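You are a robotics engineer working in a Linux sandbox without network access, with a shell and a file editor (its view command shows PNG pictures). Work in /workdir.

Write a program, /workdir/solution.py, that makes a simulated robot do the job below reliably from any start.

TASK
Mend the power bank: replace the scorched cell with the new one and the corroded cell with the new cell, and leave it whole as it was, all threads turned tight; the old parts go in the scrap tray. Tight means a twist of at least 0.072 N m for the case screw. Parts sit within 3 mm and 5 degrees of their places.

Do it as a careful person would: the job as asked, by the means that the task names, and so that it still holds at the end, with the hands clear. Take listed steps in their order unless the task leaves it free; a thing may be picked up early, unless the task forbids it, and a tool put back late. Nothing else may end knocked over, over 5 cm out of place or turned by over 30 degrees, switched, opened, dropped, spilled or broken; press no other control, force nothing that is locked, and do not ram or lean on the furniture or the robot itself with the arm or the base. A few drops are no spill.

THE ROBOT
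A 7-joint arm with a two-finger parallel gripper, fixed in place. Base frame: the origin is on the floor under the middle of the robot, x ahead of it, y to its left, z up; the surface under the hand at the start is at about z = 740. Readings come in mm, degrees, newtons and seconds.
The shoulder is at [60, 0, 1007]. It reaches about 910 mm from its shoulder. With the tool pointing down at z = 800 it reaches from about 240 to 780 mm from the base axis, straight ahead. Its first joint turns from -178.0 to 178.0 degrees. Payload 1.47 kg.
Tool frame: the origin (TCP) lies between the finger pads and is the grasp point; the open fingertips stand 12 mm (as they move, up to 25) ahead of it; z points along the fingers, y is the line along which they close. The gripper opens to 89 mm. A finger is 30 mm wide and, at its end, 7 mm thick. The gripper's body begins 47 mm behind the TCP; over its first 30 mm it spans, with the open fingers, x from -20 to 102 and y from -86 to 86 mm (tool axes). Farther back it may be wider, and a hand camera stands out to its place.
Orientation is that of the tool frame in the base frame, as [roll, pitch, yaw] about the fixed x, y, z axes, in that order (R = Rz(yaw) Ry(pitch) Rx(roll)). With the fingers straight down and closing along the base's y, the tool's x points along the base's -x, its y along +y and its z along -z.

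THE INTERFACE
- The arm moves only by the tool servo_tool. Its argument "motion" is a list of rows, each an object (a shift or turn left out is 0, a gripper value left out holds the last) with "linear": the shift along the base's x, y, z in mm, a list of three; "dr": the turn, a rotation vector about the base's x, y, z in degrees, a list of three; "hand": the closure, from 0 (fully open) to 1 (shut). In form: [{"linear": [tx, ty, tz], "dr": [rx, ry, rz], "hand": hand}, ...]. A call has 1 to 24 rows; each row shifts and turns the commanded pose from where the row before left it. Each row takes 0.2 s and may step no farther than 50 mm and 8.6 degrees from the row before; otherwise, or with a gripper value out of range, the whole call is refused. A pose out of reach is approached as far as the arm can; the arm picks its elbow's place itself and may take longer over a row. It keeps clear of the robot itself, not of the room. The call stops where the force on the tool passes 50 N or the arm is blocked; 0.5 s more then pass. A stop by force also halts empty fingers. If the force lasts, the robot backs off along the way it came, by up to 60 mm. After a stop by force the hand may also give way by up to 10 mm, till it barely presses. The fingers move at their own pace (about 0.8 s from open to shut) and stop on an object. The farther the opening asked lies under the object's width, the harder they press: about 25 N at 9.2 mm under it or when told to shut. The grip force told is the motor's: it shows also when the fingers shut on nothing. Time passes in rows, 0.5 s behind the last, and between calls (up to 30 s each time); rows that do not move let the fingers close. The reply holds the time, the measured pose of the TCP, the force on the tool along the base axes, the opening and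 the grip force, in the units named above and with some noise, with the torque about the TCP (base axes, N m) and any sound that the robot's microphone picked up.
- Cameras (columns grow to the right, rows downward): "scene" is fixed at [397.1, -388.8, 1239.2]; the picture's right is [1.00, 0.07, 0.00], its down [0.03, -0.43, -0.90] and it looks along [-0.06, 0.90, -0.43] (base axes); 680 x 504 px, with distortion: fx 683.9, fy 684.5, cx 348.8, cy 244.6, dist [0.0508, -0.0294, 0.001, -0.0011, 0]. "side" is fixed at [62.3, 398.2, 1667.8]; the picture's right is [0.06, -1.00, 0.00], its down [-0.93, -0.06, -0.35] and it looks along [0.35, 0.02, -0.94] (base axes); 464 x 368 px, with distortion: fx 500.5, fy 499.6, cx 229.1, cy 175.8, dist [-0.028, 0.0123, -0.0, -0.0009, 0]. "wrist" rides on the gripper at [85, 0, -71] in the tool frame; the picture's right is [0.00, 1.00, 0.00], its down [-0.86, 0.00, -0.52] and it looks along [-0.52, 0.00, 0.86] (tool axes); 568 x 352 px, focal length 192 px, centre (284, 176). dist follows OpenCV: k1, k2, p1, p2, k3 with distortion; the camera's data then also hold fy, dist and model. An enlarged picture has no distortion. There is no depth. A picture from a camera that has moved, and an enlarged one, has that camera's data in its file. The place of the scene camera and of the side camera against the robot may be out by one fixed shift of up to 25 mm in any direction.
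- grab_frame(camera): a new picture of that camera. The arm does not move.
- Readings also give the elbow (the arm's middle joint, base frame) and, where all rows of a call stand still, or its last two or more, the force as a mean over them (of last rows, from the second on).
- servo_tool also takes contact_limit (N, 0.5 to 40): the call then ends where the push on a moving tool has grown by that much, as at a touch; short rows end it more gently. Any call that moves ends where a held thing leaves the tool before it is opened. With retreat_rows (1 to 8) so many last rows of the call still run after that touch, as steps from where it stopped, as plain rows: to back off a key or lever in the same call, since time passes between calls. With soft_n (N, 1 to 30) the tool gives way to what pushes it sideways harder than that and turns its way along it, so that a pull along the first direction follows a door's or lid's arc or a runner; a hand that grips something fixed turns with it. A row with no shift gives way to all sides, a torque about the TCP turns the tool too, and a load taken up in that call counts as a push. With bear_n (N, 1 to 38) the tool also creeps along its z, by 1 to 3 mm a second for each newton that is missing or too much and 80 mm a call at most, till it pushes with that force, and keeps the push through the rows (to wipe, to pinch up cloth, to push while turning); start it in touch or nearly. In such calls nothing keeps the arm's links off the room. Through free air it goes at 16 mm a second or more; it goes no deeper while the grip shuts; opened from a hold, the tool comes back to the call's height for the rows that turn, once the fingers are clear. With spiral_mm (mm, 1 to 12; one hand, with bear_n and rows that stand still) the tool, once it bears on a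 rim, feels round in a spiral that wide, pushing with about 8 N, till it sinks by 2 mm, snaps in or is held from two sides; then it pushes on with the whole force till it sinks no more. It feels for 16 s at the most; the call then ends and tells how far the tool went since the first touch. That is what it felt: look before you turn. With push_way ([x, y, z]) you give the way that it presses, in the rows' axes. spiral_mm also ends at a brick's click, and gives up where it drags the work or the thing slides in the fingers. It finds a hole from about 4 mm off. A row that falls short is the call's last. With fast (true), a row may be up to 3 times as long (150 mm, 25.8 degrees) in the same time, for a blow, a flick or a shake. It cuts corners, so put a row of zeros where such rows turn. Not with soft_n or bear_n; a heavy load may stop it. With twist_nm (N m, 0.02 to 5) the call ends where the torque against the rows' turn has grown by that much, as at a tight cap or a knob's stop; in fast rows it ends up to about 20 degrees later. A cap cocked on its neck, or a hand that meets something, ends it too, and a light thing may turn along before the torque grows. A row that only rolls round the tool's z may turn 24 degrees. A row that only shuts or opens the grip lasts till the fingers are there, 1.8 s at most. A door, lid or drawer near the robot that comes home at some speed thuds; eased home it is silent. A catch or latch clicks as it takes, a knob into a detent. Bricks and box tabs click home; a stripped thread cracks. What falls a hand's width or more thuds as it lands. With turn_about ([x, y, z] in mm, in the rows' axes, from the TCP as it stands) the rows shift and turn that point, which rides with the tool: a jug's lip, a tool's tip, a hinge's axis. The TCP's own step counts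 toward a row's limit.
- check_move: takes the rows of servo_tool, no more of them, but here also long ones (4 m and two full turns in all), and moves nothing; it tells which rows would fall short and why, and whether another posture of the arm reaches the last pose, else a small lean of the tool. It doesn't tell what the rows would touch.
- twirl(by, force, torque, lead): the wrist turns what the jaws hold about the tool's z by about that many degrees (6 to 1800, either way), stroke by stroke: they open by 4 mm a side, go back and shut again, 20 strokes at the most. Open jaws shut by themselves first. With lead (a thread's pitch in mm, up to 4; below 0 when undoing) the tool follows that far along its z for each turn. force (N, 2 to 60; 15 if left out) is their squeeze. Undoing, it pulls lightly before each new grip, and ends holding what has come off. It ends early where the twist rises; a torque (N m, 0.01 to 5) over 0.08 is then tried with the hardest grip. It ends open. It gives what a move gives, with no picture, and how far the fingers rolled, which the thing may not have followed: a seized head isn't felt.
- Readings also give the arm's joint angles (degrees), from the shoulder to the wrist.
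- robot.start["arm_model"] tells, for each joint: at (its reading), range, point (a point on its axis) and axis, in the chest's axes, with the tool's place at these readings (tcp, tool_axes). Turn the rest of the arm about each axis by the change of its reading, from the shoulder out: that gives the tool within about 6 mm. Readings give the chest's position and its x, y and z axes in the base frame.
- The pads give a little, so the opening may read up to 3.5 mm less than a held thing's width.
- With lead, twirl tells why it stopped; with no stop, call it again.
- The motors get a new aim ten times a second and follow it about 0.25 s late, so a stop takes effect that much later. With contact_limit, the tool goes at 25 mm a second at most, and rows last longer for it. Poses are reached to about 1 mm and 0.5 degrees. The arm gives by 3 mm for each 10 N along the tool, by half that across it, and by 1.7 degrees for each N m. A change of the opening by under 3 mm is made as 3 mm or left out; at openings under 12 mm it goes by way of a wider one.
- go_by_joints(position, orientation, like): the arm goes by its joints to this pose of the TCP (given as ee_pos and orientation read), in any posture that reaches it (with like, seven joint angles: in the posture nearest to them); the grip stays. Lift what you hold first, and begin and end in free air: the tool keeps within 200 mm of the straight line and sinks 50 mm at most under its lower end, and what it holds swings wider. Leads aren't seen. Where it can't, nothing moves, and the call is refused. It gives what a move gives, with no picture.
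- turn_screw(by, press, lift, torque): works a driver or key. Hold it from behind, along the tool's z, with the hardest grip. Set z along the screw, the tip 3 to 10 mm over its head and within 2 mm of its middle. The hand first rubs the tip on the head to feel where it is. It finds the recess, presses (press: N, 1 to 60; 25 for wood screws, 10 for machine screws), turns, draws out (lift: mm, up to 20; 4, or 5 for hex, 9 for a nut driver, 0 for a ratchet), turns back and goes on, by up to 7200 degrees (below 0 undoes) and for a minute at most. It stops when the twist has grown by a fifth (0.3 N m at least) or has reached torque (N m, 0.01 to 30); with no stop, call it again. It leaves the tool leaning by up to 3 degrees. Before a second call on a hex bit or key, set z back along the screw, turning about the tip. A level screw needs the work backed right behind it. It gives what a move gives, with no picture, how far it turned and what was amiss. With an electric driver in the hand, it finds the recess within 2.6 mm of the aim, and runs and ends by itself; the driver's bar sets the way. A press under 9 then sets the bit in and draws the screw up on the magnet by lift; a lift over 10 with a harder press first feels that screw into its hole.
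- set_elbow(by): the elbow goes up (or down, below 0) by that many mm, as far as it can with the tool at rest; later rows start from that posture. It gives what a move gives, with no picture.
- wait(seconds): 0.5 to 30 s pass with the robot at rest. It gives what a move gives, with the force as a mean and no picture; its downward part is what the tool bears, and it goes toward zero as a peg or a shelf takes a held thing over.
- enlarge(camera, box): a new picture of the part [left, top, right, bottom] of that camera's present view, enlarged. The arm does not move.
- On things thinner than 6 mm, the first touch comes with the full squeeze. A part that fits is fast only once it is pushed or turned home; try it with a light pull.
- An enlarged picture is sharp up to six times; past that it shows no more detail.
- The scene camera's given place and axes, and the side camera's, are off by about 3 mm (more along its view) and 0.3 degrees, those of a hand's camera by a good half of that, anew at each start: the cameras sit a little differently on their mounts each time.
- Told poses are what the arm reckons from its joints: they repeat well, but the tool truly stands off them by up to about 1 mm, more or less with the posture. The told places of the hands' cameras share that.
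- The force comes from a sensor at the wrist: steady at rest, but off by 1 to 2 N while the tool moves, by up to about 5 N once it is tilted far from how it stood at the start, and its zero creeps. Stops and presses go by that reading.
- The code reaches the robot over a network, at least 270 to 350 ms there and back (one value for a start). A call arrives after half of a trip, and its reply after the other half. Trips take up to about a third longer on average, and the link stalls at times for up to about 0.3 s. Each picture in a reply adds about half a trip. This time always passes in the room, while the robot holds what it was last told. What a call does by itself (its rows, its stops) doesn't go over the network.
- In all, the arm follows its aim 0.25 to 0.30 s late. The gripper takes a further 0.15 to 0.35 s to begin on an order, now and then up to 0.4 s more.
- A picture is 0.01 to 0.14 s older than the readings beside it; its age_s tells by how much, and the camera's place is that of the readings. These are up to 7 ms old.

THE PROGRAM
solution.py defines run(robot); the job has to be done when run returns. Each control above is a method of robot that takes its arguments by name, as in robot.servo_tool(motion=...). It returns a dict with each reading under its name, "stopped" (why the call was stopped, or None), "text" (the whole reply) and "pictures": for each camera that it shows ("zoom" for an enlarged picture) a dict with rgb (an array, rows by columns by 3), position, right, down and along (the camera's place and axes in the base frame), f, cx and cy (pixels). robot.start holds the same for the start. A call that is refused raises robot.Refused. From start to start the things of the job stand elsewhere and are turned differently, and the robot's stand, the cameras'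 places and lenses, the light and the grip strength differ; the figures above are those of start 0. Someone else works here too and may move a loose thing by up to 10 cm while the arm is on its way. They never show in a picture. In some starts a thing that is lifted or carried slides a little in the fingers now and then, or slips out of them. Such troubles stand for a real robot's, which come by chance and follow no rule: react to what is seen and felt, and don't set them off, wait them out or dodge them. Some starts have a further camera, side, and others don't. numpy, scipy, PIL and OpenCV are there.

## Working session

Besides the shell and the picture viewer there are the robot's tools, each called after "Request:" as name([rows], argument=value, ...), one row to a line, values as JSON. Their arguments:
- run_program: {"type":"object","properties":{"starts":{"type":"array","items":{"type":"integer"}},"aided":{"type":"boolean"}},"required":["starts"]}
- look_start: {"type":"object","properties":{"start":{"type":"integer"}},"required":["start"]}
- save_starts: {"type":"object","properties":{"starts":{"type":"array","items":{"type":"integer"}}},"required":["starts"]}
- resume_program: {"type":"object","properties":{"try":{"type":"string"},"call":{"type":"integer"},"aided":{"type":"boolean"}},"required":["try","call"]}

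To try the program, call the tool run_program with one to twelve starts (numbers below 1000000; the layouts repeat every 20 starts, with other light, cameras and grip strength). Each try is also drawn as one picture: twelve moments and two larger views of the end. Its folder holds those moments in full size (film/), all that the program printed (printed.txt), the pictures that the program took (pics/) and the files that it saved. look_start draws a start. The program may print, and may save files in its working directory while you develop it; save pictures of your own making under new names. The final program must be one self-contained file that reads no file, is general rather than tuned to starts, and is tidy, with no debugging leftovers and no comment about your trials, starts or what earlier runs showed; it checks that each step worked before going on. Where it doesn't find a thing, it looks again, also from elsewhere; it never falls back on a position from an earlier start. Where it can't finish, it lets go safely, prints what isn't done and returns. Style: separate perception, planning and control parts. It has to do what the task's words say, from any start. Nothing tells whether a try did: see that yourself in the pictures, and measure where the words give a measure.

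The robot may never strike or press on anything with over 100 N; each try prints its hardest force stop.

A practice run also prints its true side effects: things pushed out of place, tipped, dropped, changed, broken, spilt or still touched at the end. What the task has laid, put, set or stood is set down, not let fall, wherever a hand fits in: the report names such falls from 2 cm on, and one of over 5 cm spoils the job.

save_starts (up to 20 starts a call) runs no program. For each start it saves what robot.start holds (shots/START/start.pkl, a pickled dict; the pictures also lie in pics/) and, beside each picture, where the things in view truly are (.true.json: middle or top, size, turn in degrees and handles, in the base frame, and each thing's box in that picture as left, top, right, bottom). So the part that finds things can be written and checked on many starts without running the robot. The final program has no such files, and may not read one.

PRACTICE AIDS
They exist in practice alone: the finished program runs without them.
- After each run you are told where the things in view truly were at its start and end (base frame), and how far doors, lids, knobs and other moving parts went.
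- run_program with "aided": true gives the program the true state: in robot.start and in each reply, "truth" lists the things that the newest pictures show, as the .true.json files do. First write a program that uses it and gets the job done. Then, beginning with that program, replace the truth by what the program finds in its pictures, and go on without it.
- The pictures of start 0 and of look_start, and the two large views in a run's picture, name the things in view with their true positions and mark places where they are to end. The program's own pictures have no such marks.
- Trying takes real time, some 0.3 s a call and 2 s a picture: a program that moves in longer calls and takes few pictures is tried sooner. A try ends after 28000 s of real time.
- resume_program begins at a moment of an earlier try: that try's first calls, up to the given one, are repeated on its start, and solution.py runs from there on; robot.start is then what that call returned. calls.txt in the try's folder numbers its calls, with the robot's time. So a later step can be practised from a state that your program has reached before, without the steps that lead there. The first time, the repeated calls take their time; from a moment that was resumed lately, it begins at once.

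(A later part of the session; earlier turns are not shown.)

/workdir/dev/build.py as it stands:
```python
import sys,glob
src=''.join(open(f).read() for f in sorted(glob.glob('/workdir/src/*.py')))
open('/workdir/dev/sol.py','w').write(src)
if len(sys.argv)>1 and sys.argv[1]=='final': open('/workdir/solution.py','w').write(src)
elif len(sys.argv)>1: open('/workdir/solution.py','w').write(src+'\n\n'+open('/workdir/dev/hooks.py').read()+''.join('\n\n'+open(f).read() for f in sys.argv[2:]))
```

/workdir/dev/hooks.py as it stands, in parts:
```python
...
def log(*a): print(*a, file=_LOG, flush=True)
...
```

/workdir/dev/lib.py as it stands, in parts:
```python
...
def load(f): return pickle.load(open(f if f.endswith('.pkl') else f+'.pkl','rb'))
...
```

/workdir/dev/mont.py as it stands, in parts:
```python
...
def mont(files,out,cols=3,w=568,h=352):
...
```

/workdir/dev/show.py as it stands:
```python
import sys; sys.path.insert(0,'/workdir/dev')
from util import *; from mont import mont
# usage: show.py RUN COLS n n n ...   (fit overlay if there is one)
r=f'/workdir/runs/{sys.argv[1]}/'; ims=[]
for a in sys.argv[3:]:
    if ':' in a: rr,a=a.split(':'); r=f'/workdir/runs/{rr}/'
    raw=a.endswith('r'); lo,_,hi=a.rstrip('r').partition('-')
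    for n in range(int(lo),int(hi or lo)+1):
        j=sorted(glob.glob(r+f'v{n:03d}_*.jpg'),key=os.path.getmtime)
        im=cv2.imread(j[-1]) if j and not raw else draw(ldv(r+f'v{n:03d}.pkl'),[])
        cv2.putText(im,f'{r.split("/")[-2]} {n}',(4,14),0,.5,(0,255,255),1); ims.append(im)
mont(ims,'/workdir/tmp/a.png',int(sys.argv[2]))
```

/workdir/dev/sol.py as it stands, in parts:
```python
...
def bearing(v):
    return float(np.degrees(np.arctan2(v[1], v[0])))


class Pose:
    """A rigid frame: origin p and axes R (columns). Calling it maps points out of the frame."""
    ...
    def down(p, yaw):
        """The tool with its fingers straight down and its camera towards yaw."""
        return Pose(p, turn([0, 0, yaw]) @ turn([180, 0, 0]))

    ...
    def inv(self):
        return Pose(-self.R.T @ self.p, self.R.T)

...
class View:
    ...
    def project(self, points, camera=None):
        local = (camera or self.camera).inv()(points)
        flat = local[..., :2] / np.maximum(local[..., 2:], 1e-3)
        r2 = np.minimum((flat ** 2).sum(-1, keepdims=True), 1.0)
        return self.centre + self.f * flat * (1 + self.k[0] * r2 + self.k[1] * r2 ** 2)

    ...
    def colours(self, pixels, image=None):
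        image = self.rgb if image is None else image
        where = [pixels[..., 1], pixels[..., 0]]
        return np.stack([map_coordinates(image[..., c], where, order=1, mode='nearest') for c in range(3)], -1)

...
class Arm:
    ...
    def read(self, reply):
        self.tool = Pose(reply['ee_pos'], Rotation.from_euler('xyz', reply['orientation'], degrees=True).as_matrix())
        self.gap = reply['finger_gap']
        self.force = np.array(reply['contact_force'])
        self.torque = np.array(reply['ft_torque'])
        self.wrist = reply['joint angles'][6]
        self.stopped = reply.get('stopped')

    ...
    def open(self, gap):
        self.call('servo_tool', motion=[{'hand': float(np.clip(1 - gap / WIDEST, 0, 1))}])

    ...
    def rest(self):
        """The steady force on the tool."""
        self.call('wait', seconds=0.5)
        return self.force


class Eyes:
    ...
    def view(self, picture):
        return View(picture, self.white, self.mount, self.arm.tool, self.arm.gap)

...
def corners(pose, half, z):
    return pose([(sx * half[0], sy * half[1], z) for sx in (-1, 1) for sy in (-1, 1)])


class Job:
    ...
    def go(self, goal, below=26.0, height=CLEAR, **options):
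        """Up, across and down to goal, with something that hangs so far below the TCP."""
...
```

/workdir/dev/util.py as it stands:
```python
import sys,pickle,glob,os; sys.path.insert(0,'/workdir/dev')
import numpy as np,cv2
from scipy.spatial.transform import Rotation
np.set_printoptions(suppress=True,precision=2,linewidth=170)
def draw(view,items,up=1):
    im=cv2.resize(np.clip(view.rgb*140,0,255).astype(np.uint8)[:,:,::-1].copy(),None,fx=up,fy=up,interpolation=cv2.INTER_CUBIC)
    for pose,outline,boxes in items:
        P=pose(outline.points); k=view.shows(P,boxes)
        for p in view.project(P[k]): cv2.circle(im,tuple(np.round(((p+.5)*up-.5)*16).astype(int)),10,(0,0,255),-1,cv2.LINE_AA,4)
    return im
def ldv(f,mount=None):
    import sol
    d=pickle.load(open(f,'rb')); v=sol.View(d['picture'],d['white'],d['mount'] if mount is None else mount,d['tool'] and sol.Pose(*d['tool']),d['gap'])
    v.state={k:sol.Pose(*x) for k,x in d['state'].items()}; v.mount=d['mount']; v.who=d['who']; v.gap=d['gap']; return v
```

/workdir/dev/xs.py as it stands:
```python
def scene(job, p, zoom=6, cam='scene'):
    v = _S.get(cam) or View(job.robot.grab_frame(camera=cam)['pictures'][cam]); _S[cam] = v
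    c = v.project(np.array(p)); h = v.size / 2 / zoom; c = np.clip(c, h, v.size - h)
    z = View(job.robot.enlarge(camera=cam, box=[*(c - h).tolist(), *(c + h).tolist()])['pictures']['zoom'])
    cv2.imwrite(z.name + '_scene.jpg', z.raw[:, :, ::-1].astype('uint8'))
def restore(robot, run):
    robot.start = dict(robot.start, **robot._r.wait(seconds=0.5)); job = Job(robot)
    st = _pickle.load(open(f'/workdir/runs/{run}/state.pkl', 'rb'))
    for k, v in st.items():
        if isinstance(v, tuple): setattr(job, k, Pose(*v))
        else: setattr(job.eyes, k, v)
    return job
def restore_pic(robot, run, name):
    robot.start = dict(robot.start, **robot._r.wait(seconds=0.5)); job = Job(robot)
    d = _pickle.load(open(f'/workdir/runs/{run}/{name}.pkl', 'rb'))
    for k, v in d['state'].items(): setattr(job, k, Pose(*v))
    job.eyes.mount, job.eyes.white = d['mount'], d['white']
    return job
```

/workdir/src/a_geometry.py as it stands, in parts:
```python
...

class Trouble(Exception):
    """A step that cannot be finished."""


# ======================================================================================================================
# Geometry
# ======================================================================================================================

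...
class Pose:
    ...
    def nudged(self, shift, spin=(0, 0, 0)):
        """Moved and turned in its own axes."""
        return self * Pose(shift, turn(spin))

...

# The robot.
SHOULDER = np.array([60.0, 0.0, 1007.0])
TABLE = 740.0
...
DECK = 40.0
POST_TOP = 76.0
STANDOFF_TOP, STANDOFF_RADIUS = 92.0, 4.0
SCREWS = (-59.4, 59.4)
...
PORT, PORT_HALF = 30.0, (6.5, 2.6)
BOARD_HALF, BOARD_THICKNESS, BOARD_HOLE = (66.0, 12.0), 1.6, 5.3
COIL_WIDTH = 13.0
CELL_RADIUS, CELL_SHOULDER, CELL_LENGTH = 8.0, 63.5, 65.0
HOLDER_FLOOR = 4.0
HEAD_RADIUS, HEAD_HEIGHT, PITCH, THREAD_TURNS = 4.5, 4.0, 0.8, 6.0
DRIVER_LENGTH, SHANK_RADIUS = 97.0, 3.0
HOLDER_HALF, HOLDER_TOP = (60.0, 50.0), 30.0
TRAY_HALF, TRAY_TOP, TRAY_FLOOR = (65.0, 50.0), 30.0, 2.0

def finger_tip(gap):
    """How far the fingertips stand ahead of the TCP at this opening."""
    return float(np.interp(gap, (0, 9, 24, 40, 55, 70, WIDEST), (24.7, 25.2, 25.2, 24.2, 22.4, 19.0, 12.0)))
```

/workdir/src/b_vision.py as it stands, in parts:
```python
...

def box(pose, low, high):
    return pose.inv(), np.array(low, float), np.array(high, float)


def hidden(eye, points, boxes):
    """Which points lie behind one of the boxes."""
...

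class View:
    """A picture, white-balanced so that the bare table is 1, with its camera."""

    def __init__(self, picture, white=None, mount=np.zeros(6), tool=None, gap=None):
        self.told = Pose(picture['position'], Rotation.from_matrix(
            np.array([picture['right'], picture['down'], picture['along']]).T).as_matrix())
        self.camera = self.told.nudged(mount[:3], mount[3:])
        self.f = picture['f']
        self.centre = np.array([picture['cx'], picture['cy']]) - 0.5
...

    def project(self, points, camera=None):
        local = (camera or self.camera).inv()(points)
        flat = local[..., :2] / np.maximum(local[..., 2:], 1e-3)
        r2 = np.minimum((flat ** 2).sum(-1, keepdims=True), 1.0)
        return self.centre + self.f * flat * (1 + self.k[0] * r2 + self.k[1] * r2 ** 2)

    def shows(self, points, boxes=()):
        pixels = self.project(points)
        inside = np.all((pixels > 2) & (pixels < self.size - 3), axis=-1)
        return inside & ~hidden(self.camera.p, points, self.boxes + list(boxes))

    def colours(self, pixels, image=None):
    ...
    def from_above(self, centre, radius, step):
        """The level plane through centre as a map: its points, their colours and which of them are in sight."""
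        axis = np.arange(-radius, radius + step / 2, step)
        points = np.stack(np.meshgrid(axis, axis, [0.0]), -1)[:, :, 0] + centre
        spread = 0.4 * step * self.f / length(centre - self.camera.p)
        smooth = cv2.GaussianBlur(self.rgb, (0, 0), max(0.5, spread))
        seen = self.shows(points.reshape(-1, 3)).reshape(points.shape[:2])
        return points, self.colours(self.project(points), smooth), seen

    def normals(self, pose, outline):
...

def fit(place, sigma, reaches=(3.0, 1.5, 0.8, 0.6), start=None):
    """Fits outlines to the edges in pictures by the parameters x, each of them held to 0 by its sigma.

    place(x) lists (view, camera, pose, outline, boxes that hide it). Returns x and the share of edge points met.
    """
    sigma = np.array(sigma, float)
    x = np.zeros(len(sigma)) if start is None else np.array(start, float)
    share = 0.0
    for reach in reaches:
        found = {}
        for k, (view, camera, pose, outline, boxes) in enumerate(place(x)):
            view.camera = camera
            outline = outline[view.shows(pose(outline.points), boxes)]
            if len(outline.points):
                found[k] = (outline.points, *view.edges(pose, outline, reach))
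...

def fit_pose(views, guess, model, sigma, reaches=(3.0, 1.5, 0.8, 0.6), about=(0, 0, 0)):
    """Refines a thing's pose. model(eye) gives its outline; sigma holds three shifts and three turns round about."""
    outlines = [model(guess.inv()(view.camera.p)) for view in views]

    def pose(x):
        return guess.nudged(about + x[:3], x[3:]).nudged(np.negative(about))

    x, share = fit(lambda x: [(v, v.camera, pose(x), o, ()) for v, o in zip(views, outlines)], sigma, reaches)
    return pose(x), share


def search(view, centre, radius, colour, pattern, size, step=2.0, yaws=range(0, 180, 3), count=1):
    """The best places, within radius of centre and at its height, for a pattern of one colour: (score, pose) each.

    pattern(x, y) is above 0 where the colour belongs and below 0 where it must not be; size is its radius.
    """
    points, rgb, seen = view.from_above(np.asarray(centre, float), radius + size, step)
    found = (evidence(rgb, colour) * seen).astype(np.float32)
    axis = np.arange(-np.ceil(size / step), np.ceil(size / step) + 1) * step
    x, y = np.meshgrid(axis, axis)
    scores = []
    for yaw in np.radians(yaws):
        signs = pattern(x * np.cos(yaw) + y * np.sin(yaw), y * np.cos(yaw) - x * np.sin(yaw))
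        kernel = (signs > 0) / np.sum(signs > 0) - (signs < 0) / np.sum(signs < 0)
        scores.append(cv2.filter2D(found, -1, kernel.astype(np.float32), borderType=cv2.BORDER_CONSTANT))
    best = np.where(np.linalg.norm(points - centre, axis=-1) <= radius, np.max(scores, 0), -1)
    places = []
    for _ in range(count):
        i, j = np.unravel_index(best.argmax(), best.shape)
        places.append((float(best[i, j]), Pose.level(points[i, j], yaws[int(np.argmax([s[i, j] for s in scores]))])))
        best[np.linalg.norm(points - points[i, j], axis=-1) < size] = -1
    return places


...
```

```bash
cd /workdir && cat > tmp/lay.py <<'E'
import json,glob,numpy as np,cv2
np.set_printoptions(suppress=True,precision=0)
im=np.full((4*330,5*400,3),255,np.uint8)
for s in range(20):
    T={}
    for f in glob.glob(f'/workdir/shots/{s}/**/*.true.json',recursive=True):
        d=json.load(open(f)); d=d if isinstance(d,list) else d.get('things',d)
        for t in d:
            if 'centre' in t: T.setdefault(t['name'],t)
    c=T['top cover']; o=np.array(c['centre'][:2]); yaw=c['yaw']; a=np.radians(yaw); R=np.array([[np.cos(a),-np.sin(a)],[np.sin(a),np.cos(a)]])
    loc=lambda p:(np.array(p[:2])-o)@R
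    out=f'{s} yaw {yaw} base {loc((60,0))}'
    px=lambda p:(int((s%5)*400+200+p[0]*.4),int((s//5)*330+150-p[1]*.4))
    for n in ('scrap tray','leaflet','top cover','stubby screwdriver'):
        if n in T:
            t=T[n]; out+=f" | {n[:7]} {loc(t['centre'])} {t['yaw']-yaw} {t['size'] if s==0 or n=='leaflet' else ''}"
            b=np.radians(t['yaw']-yaw); Q=np.array([[np.cos(b),-np.sin(b)],[np.sin(b),np.cos(b)]]); h=np.array(t['size'][:2])/2
            cv2.polylines(im,[np.array([px(loc(t['centre'])+Q@(h*k)) for k in ((1,1),(1,-1),(-1,-1),(-1,1))])],True,(0,0,0),1)
    cv2.putText(im,str(s),px((-480,330)),0,.6,(0,0,255),1)
    print(out, [n for n in T if n not in ('scrap tray','leaflet','top cover','stubby screwdriver','cell','case screw','lower case','circuit board')])
cv2.imwrite('/workdir/tmp/a.png',im)
E
python3 tmp/lay.py
```

```text
0 yaw -45.0 base [  33. -482.] | scrap t [-241.   11.] -5.0 [130.0, 100.0, 30.0] | leaflet [-102.  280.] -1.0 [420.0, 193.0, 265.0] | top cov [0. 0.] 0.0 [140.0, 32.0, 56.0] | stubby  [247.  35.] 42.0 [95.0, 36.0, 33.0] []
1 yaw -45.0 base [-117. -583.] | scrap t [-207.   40.] -33.0  | top cov [0. 0.] 0.0  []
2 yaw -45.0 base [ -18. -432.] | top cov [0. 0.] 0.0  | stubby  [247.  35.] 42.0  []
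3 yaw -45.0 base [-168. -483.] | scrap t [-269.   44.] -12.0  | top cov [0. 0.] 0.0  | stubby  [247.  34.] 42.0  []
4 yaw -45.0 base [-118. -532.] | scrap t [-324.  -27.] 29.0  | top cov [0. 0.] 0.0  []
5 yaw -45.0 base [-117. -433.] | top cov [0. 0.] 0.0  | stubby  [247.  34.] 42.0  []
6 yaw -45.0 base [-117. -482.] | top cov [0. 0.] 0.0  | stubby  [248.  35.] 42.0  []
7 yaw -45.0 base [-117. -433.] | scrap t [-289.   56.] -36.0  | leaflet [-100.  298.] 6.0 [420.0, 193.0, 265.0] | top cov [0. 0.] 0.0  []
8 yaw -45.0 base [-168. -483.] | scrap t [-168.  -62.] -24.0  | top cov [0. 0.] 0.0  | stubby  [247.  34.] 42.0  []
9 yaw -45.0 base [ -18. -432.] | top cov [0. 0.] 0.0  | stubby  [247.  35.] 42.0  []
10 yaw -45.0 base [  32. -532.] | top cov [0. 0.] 0.0  []
11 yaw -45.0 base [ -18. -432.] | scrap t [-180.   45.] 34.0  | top cov [0. 0.] 0.0  []
12 yaw -90.0 base [-110. -365.] | top cov [0. 0.] 0.0  | stubby  [247.  35.] 42.0  []
13 yaw -45.0 base [ -68. -433.] | top cov [0. 0.] 0.0  | stubby  [247.  35.] 42.0  []
14 yaw -90.0 base [-160. -365.] | scrap t [-226.  -73.] -17.0  | leaflet [122. 212.] 4.0 [420.0, 193.0, 265.0] | top cov [0. 0.] 0.0  []
15 yaw -90.0 base [ -10. -365.] | top cov [0. 0.] 0.0  | stubby  [247.  35.] 42.0  []
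16 yaw -45.0 base [-117. -482.] | scrap t [-189.  -69.] -6.0  | leaflet [ 47. 235.] -10.0 [420.0, 193.0, 265.0] | top cov [0. 0.] 0.0  | stubby  [248.  35.] 42.0  []
17 yaw -45.0 base [  33. -482.] | scrap t [-274.   28.] -32.0  | top cov [0. 0.] 0.0  []
18 yaw -45.0 base [ -18. -483.] | top cov [0. 0.] 0.0  | stubby  [247.  34.] 42.0  []
19 yaw -45.0 base [ -68. -433.] | scrap t [-229.   -4.] -20.0  | top cov [0. 0.] 0.0  []
```

```bash
cd /workdir && cat > dev/x5.py <<'E'
def _run0(robot):
    job = restore_pic(robot, '018_start0', 'v009'); arm = job.arm; eyes = job.eyes
    r = robot._r.grab_frame(camera='wrist'); log(r.keys()); r = robot._r.enlarge(camera='wrist', box=[100,100,300,224]); log(r.keys(), r['text'])
    cam = np.array(robot._r.grab_frame(camera='scene')['pictures']['scene']['position'])
    p = job.case((150, -120, 200)); yaw = bearing(cam - p)
    for dy, gap in ((0, 28), (90, 28), (0, 56), (0, 14)):
        job.go(Pose.down(p, yaw + dy), gap=gap); arm.rest()
        scene(job, arm.tool((0, 0, -50)), 2.6); log(arm.tool.p, arm.tool.R, arm.gap)
        _pickle.dump((arm.tool.p, arm.tool.R, arm.gap), open(f'tool{_S["pic"]}.pkl', 'wb'))
E
python3 dev/build.py dev dev/xs.py dev/x5.py
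```

```text
(no output)
```

Request:
resume_program(try="018_start0", call=16)

```text
start 0: the program ran to its end; ended at 57 s after 17 calls; force stops 0; side effects: none; picture: runs/020_start0/film.png
truly, at the start (base frame, mm): lower case middle [378.0, 364.0, 789.0], turned -45.0 degrees; circuit board middle [378.0, 364.0, 824.0], turned -45.0 degrees; top cover middle [378.0, 364.0, 808.0], turned -45.0 degrees; cell middle [514.0, 189.0, 776.0], turned -45.0 degrees; cell middle [557.0, 146.0, 776.0], turned -45.0 degrees; case screw middle [336.0, 406.0, 833.0], turned -45.0 degrees; case screw middle [420.0, 322.0, 833.0], turned -45.0 degrees; scrap tray top [215.0, 542.0, 742.0], turned -50.0 degrees; stubby screwdriver middle [578.0, 214.0, 792.0], turned -3.0 degrees; leaflet middle [504.0, 634.0, 873.0], turned -46.0 degrees; scrap tray middle [215.0, 542.0, 755.0], turned -50.0 degrees
truly, at the end (base frame, mm): lower case middle [378.0, 364.0, 789.0], turned -45.0 degrees; circuit board middle [378.0, 364.0, 824.0], turned -45.0 degrees; top cover middle [378.0, 364.0, 808.0], turned -45.0 degrees; cell middle [514.0, 189.0, 776.0], turned -45.0 degrees; cell middle [557.0, 146.0, 776.0], turned -45.0 degrees; case screw middle [336.0, 406.0, 833.0], turned -45.0 degrees; case screw middle [420.0, 322.0, 833.0], turned -45.0 degrees; scrap tray top [215.0, 542.0, 742.0], turned -50.0 degrees; stubby screwdriver middle [578.0, 214.0, 792.0], turned -3.0 degrees
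```

```bash
cd /workdir && head -30 runs/020_start0/log.txt | cut -c1-250; cat > tmp/hand.py <<'E'
import sys; sys.path.insert(0,'/workdir/dev')
from util import *; from sol import *; from mont import mont
ims=[]
for f in sorted(glob.glob('/workdir/runs/020_start0/tool*.pkl')):
    n=int(f.split('tool')[-1][:-4]); p,R,gap=pickle.load(open(f,'rb')); v=ldv(f'/workdir/runs/020_start0/v{n:03d}.pkl'); T=Pose(p,R)
    # rectify onto the tool plane that faces the camera
    w=T.inv()(v.camera.p); ax=1 if abs(w[0])>abs(w[1]) else 0
    a=np.arange(-120,120,.4); z=np.arange(-160,50,.4); A,Z=np.meshgrid(a,z); P=np.zeros(A.shape+(3,)); P[...,ax]=A; P[...,2]=Z
    im=np.clip(v.colours(v.project(T(P)),v.raw)**.6*10,0,255).astype(np.uint8)[:,:,::-1].copy()
    for k in range(-120,120,20): cv2.line(im,(int((k+120)/.4),0),(int((k+120)/.4),600),(0,0,255) if k==0 else (0,200,0),1); cv2.putText(im,str(k),(int((k+120)/.4),12),0,.4,(0,255,255))
    for k in range(-160,50,20): cv2.line(im,(0,int((k+160)/.4)),(600,int((k+160)/.4)),(0,0,255) if k==0 else (0,200,0),1); cv2.putText(im,str(k),(0,int((k+160)/.4)),0,.4,(0,255,255))
    print(gap,w); ims.append(im)
mont(ims,'/workdir/tmp/a.png',2)
E
python3 tmp/hand.py
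```

```text
dict_keys(['stopped', 'text', 'taken', 'pictures'])
dict_keys(['stopped', 'text', '2.84 times; it has an f, cx and cy of its own', 'pictures']) 2.84 times; it has an f, cx and cy of its own
#1 40s move<go [ 150.11 -119.86  199.6 ] y-45.5 t[-0.4 -0.1] F [-0.2  0.2  0. ] T [-0.035, -0.035, 0.01] g 28.1 0.1 q7 117  
#2 42s rest [ 149.97 -119.72  199.5 ] y-45.4 t[-0.4 -0.1] F [-0.2  0.2  0. ] T [-0.042, -0.028, 0.0] g 28.1 0.1 q7 117  {'mean force': [0.01, 0.31, -0.02]}
  #3 pic v001 scene f 684 [680 504]
  #4 pic v002 scene f 1782 [680 507]
[401.6 173.3 939.4] [[-0.01 -1.    0.01]
 [-1.    0.01 -0.  ]
 [ 0.   -0.01 -1.  ]] 28.1
#5 46s move<go [ 150.11 -120.    200.4 ] y44.2 t[-0.1 -0.4] F [-0.1  0.   0. ] T [-0.014, -0.028, 0.0] g 28.1 0.0 q7 30  
#6 47s rest [ 150.18 -120.07  200.4 ] y44.1 t[-0.1 -0.4] F [-0.3  0.   0. ] T [-0.007, -0.035, 0.0] g 28.1 0.0 q7 30  {'mean force': [-0.15, 0.14, 0.01]}
  #7 pic v003 scene f 1782 [680 507]
[401.5 172.9 940.3] [[ 1.   -0.01  0.01]
 [-0.01 -1.    0.  ]
 [ 0.01 -0.   -1.  ]] 28.1
#8 51s move<go [ 149.9  -120.07  200.3 ] y-45.6 t[ 0.1 -0.1] F [-0.1  0.1  0.1] T [-0.028, -0.028, 0.01] g 56.2 0.1 q7 116  
#9 53s rest [ 149.97 -120.14  200.3 ] y-45.6 t[ 0.1 -0.1] F [-0.4  0.1  0.1] T [-0.021, -0.049, 0.01] g 56.2 0.1 q7 116  {'mean force': [-0.01, 0.21, 0.09]}
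  #10 pic v004 scene f 1782 [680 507]
[401.3 173.  940.2] [[-0.01 -1.    0.  ]
 [-1.    0.01  0.  ]
 [-0.    0.   -1.  ]] 56.2
#11 55s move<go [ 149.97 -120.14  200.3 ] y-45.6 t[ 0.1 -0.1] F [-0.1  0.1  0.1] T [-0.021, -0.021, 0.0] g 13.7 0.0 q7 116  
#12 56s rest [ 149.97 -120.14  200.3 ] y-45.6 t[ 0.1 -0.1] F [-0.1  0.1  0.1] T [-0.014, -0.014, 0.01] g 13.7 0.1 q7 116  {'mean force': [-0.04, 0.2, 0.1]}
  #13 pic v005 scene f 1782 [680 507]
[401.3 173.  940.2] [[-0.01 -1.    0.  ]
 [-1.    0.01  0.  ]
 [-0.    0.   -1.  ]] 13.7
END 56.3
28.1 [ 563.16   -0.   -297.84]
28.1 [   5.01  560.66 -300.84]
56.2 [ 561.29   -0.7  -299.98]
13.7 [ 561.29   -0.7  -299.98]
```

View /workdir/tmp/a.png

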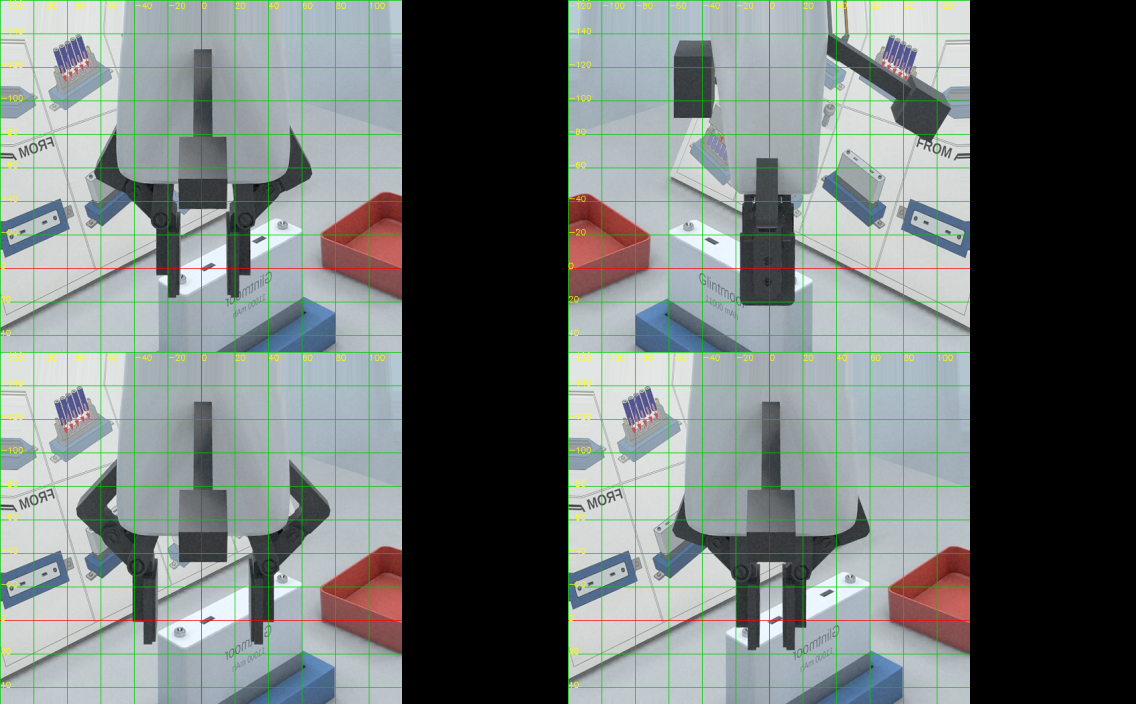

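```bash
cd /workdir && cp -r src src_old && python3 - <<'E'
import re
a=open('src/a_geometry.py').read()
a=a.replace('''class Trouble(Exception):
    """A step that cannot be finished."""
''','''class Trouble(Exception):
    """A step that cannot be finished."""


class Setback(Exception):
    """A step that went wrong and can be tried again."""
''')
a=a.replace('''# The robot.
''','''class Box:
    """A block between two corners in a frame."""

    def __init__(self, pose, low, high):
        self.pose, self.low, self.high = pose, np.array(low, float), np.array(high, float)

    @staticmethod
    def upright(pose, half, top, foot=0.0):
        return Box(pose, (-half[0], -half[1], foot), (half[0], half[1], top))

    def skin(self, step=1e3):
        """Points on its faces, no more than step apart: by default its corners."""
        axes = [np.linspace(a, b, int((b - a) / step) + 2) for a, b in zip(self.low, self.high)]
        points = np.stack(np.meshgrid(*axes), -1).reshape(-1, 3)
        return self.pose(points[((points == self.low) | (points == self.high)).any(1)])

    def hides(self, eye, points):
        into = self.pose.inv()
        start = into(eye)
        way = into(points) - start
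        way[np.abs(way) < 1e-9] = 1e-9
        a, b = (self.low - start) / way, (self.high - start) / way
        enter, leave = np.minimum(a, b).max(-1), np.maximum(a, b).min(-1)
        return (enter < leave) & (leave > 0) & (enter < 1 - 0.7 / np.linalg.norm(way, axis=-1))


# The robot.
''')
a=a.replace('''POST_TOP = 76.0
''','''CASE_HALF = (69.5, 16.0)
POST_HALF, POST_TOP = (7.5, 12.0), 76.0
''')
a=a.replace("BOARD_HALF, BOARD_THICKNESS, BOARD_HOLE = (66.0, 12.0), 1.6, 5.3","BOARD_HALF, BOARD_THICKNESS, BOARD_HEIGHT, BOARD_HOLE = (66.0, 12.0), 1.6, 15.0, 5.3")
a=a.replace('''HOLDER_FLOOR = 4.0
HEAD_RADIUS, HEAD_HEIGHT, PITCH, THREAD_TURNS = 4.5, 4.0, 0.8, 6.0
DRIVER_LENGTH, SHANK_RADIUS = 97.0, 3.0
HOLDER_HALF, HOLDER_TOP = (60.0, 50.0), 30.0
''','''HEAD_WIDTH, HEAD_HEIGHT, RECESS, PITCH, THREAD = 9.0, 4.0, 2.3, 0.8, 4.85
DRIVER_LENGTH, SHANK_LENGTH, SHANK_RADIUS = 97.0, 45.0, 3.0
HANDLE_OFFSET, HANDLE_WIDTH = (6.0, 3.4), 34.0

# The holder and the tray, each in a frame on the table under its middle.
HOLDER_HALF, HOLDER_TOP, HOLDER_FLOOR = (60.0, 50.0), 30.0, 4.0
CELL_HOLES, DRIVER_HOLE, SPARE_HOLES = ((-30, -28), (30, -28)), (0, 28), ((-45, 28), (45, 28))
''')
a=a.rstrip('\n')+'''


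def gripper_boxes(tool, gap):
    """Boxes round the fingers, their linkage and the gripper's body."""
    g, tip = gap / 2, finger_tip(gap)
    boxes = [Box(tool, (-30, -53, -85), (30, 53, -46)), Box(tool, (-58, -55, -250), (36, 55, -85))]
    for s in (-1, 1):
        for thickness, back, front in ((7.5, 24, 0), (14, 48, 16), (21, 60, 44), (37, 72, 56), (53, 120, 66)):
            ys = s * g, s * (g + thickness)
            boxes.append(Box(tool, (-16.5, min(ys), tip - back), (16.5, max(ys), tip - front)))
    return boxes


def hand_points(gap):
    """Points all over the hand and its camera, in the tool's frame."""
    boxes = gripper_boxes(Pose(), gap) + [Box(Pose(), (36, -17, -145), (110, 17, -62))]
    return np.vstack([box.skin(4) for box in boxes])


'''
open('src/a_geometry.py','w').write(a+'\n')

b=open('src/b_vision.py').read()
i,j=b.index('def box(pose'),b.index('class View:')
b=b[:i]+b[j:]
i,j=b.index('class View:'),b.index('    def project(')
b=b[:i]+'''def told_camera(picture):
    axes = np.array([picture['right'], picture['down'], picture['along']]).T
    return Pose(picture['position'], Rotation.from_matrix(axes).as_matrix())


class View:
    """A picture, white-balanced so that the bare table is 1, with its camera and the boxes that block its sight."""

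    def __init__(self, picture, camera, white=None, boxes=(), tool=None):
        self.camera, self.boxes, self.tool = camera, list(boxes), tool
        self.f = picture['f']
        self.centre = np.array([picture['cx'], picture['cy']]) - 0.5
        self.k = picture.get('dist', (0, 0))[:2]
        self.raw = np.asarray(picture['rgb'], np.float32)
        if white is None:
            brightness = self.raw.sum(-1)
            white = np.median(self.raw[brightness >= np.percentile(brightness, 65)], axis=0)
        self.rgb = self.raw / np.maximum(white, 1)
        self.size = np.array(self.raw.shape[1::-1])

'''+b[j:]
b=b.replace('''        inside = np.all((pixels > 2) & (pixels < self.size - 3), axis=-1)
        return inside & ~hidden(self.camera.p, points, self.boxes + list(boxes))
''','''        seen = np.all((pixels > 2) & (pixels < self.size - 3), axis=-1)
        for box in self.boxes + list(boxes):
            seen[seen] = ~box.hides(self.camera.p, points[seen])
        return seen
''')
b=b.replace('''        seen = self.shows(points.reshape(-1, 3)).reshape(points.shape[:2])
        return points, self.colours(self.project(points), smooth), seen
''','''        return points, self.colours(self.project(points), smooth), self.shows(points)
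''')
b=b.replace("def fit(place, sigma, reaches=(3.0, 1.5, 0.8, 0.6), start=None):","def fit(place, sigma, reaches):")
b=b.replace("x = np.zeros(len(sigma)) if start is None else np.array(start, float)","x = np.zeros(len(sigma))")
i,j=b.index('def fit_pose('),b.index('def search(')
b=b[:i]+'''def fit_pose(views, guess, model, sigma, reaches=(3.0, 1.5, 0.8, 0.6), pivot=None, boxes=()):
    """Refines a thing's pose. model(eye) gives its outline; sigma holds three shifts and three turns of the pivot."""
    outlines = [model(guess.inv()(view.camera.p)) for view in views]
    pivot = pivot or guess
    rest = pivot.inv() * guess

    def pose(x):
        return pivot.nudged(x[:3], x[3:]) * rest

    x, share = fit(lambda x: [(v, v.camera, pose(x), o, boxes) for v, o in zip(views, outlines)], sigma, reaches)
    return pose(x), share


'''+b[j:]
open('src/b_vision.py','w').write(b)
E
python3 dev/show.py 018_start0 3 13-24
```

```text
(no output)
```

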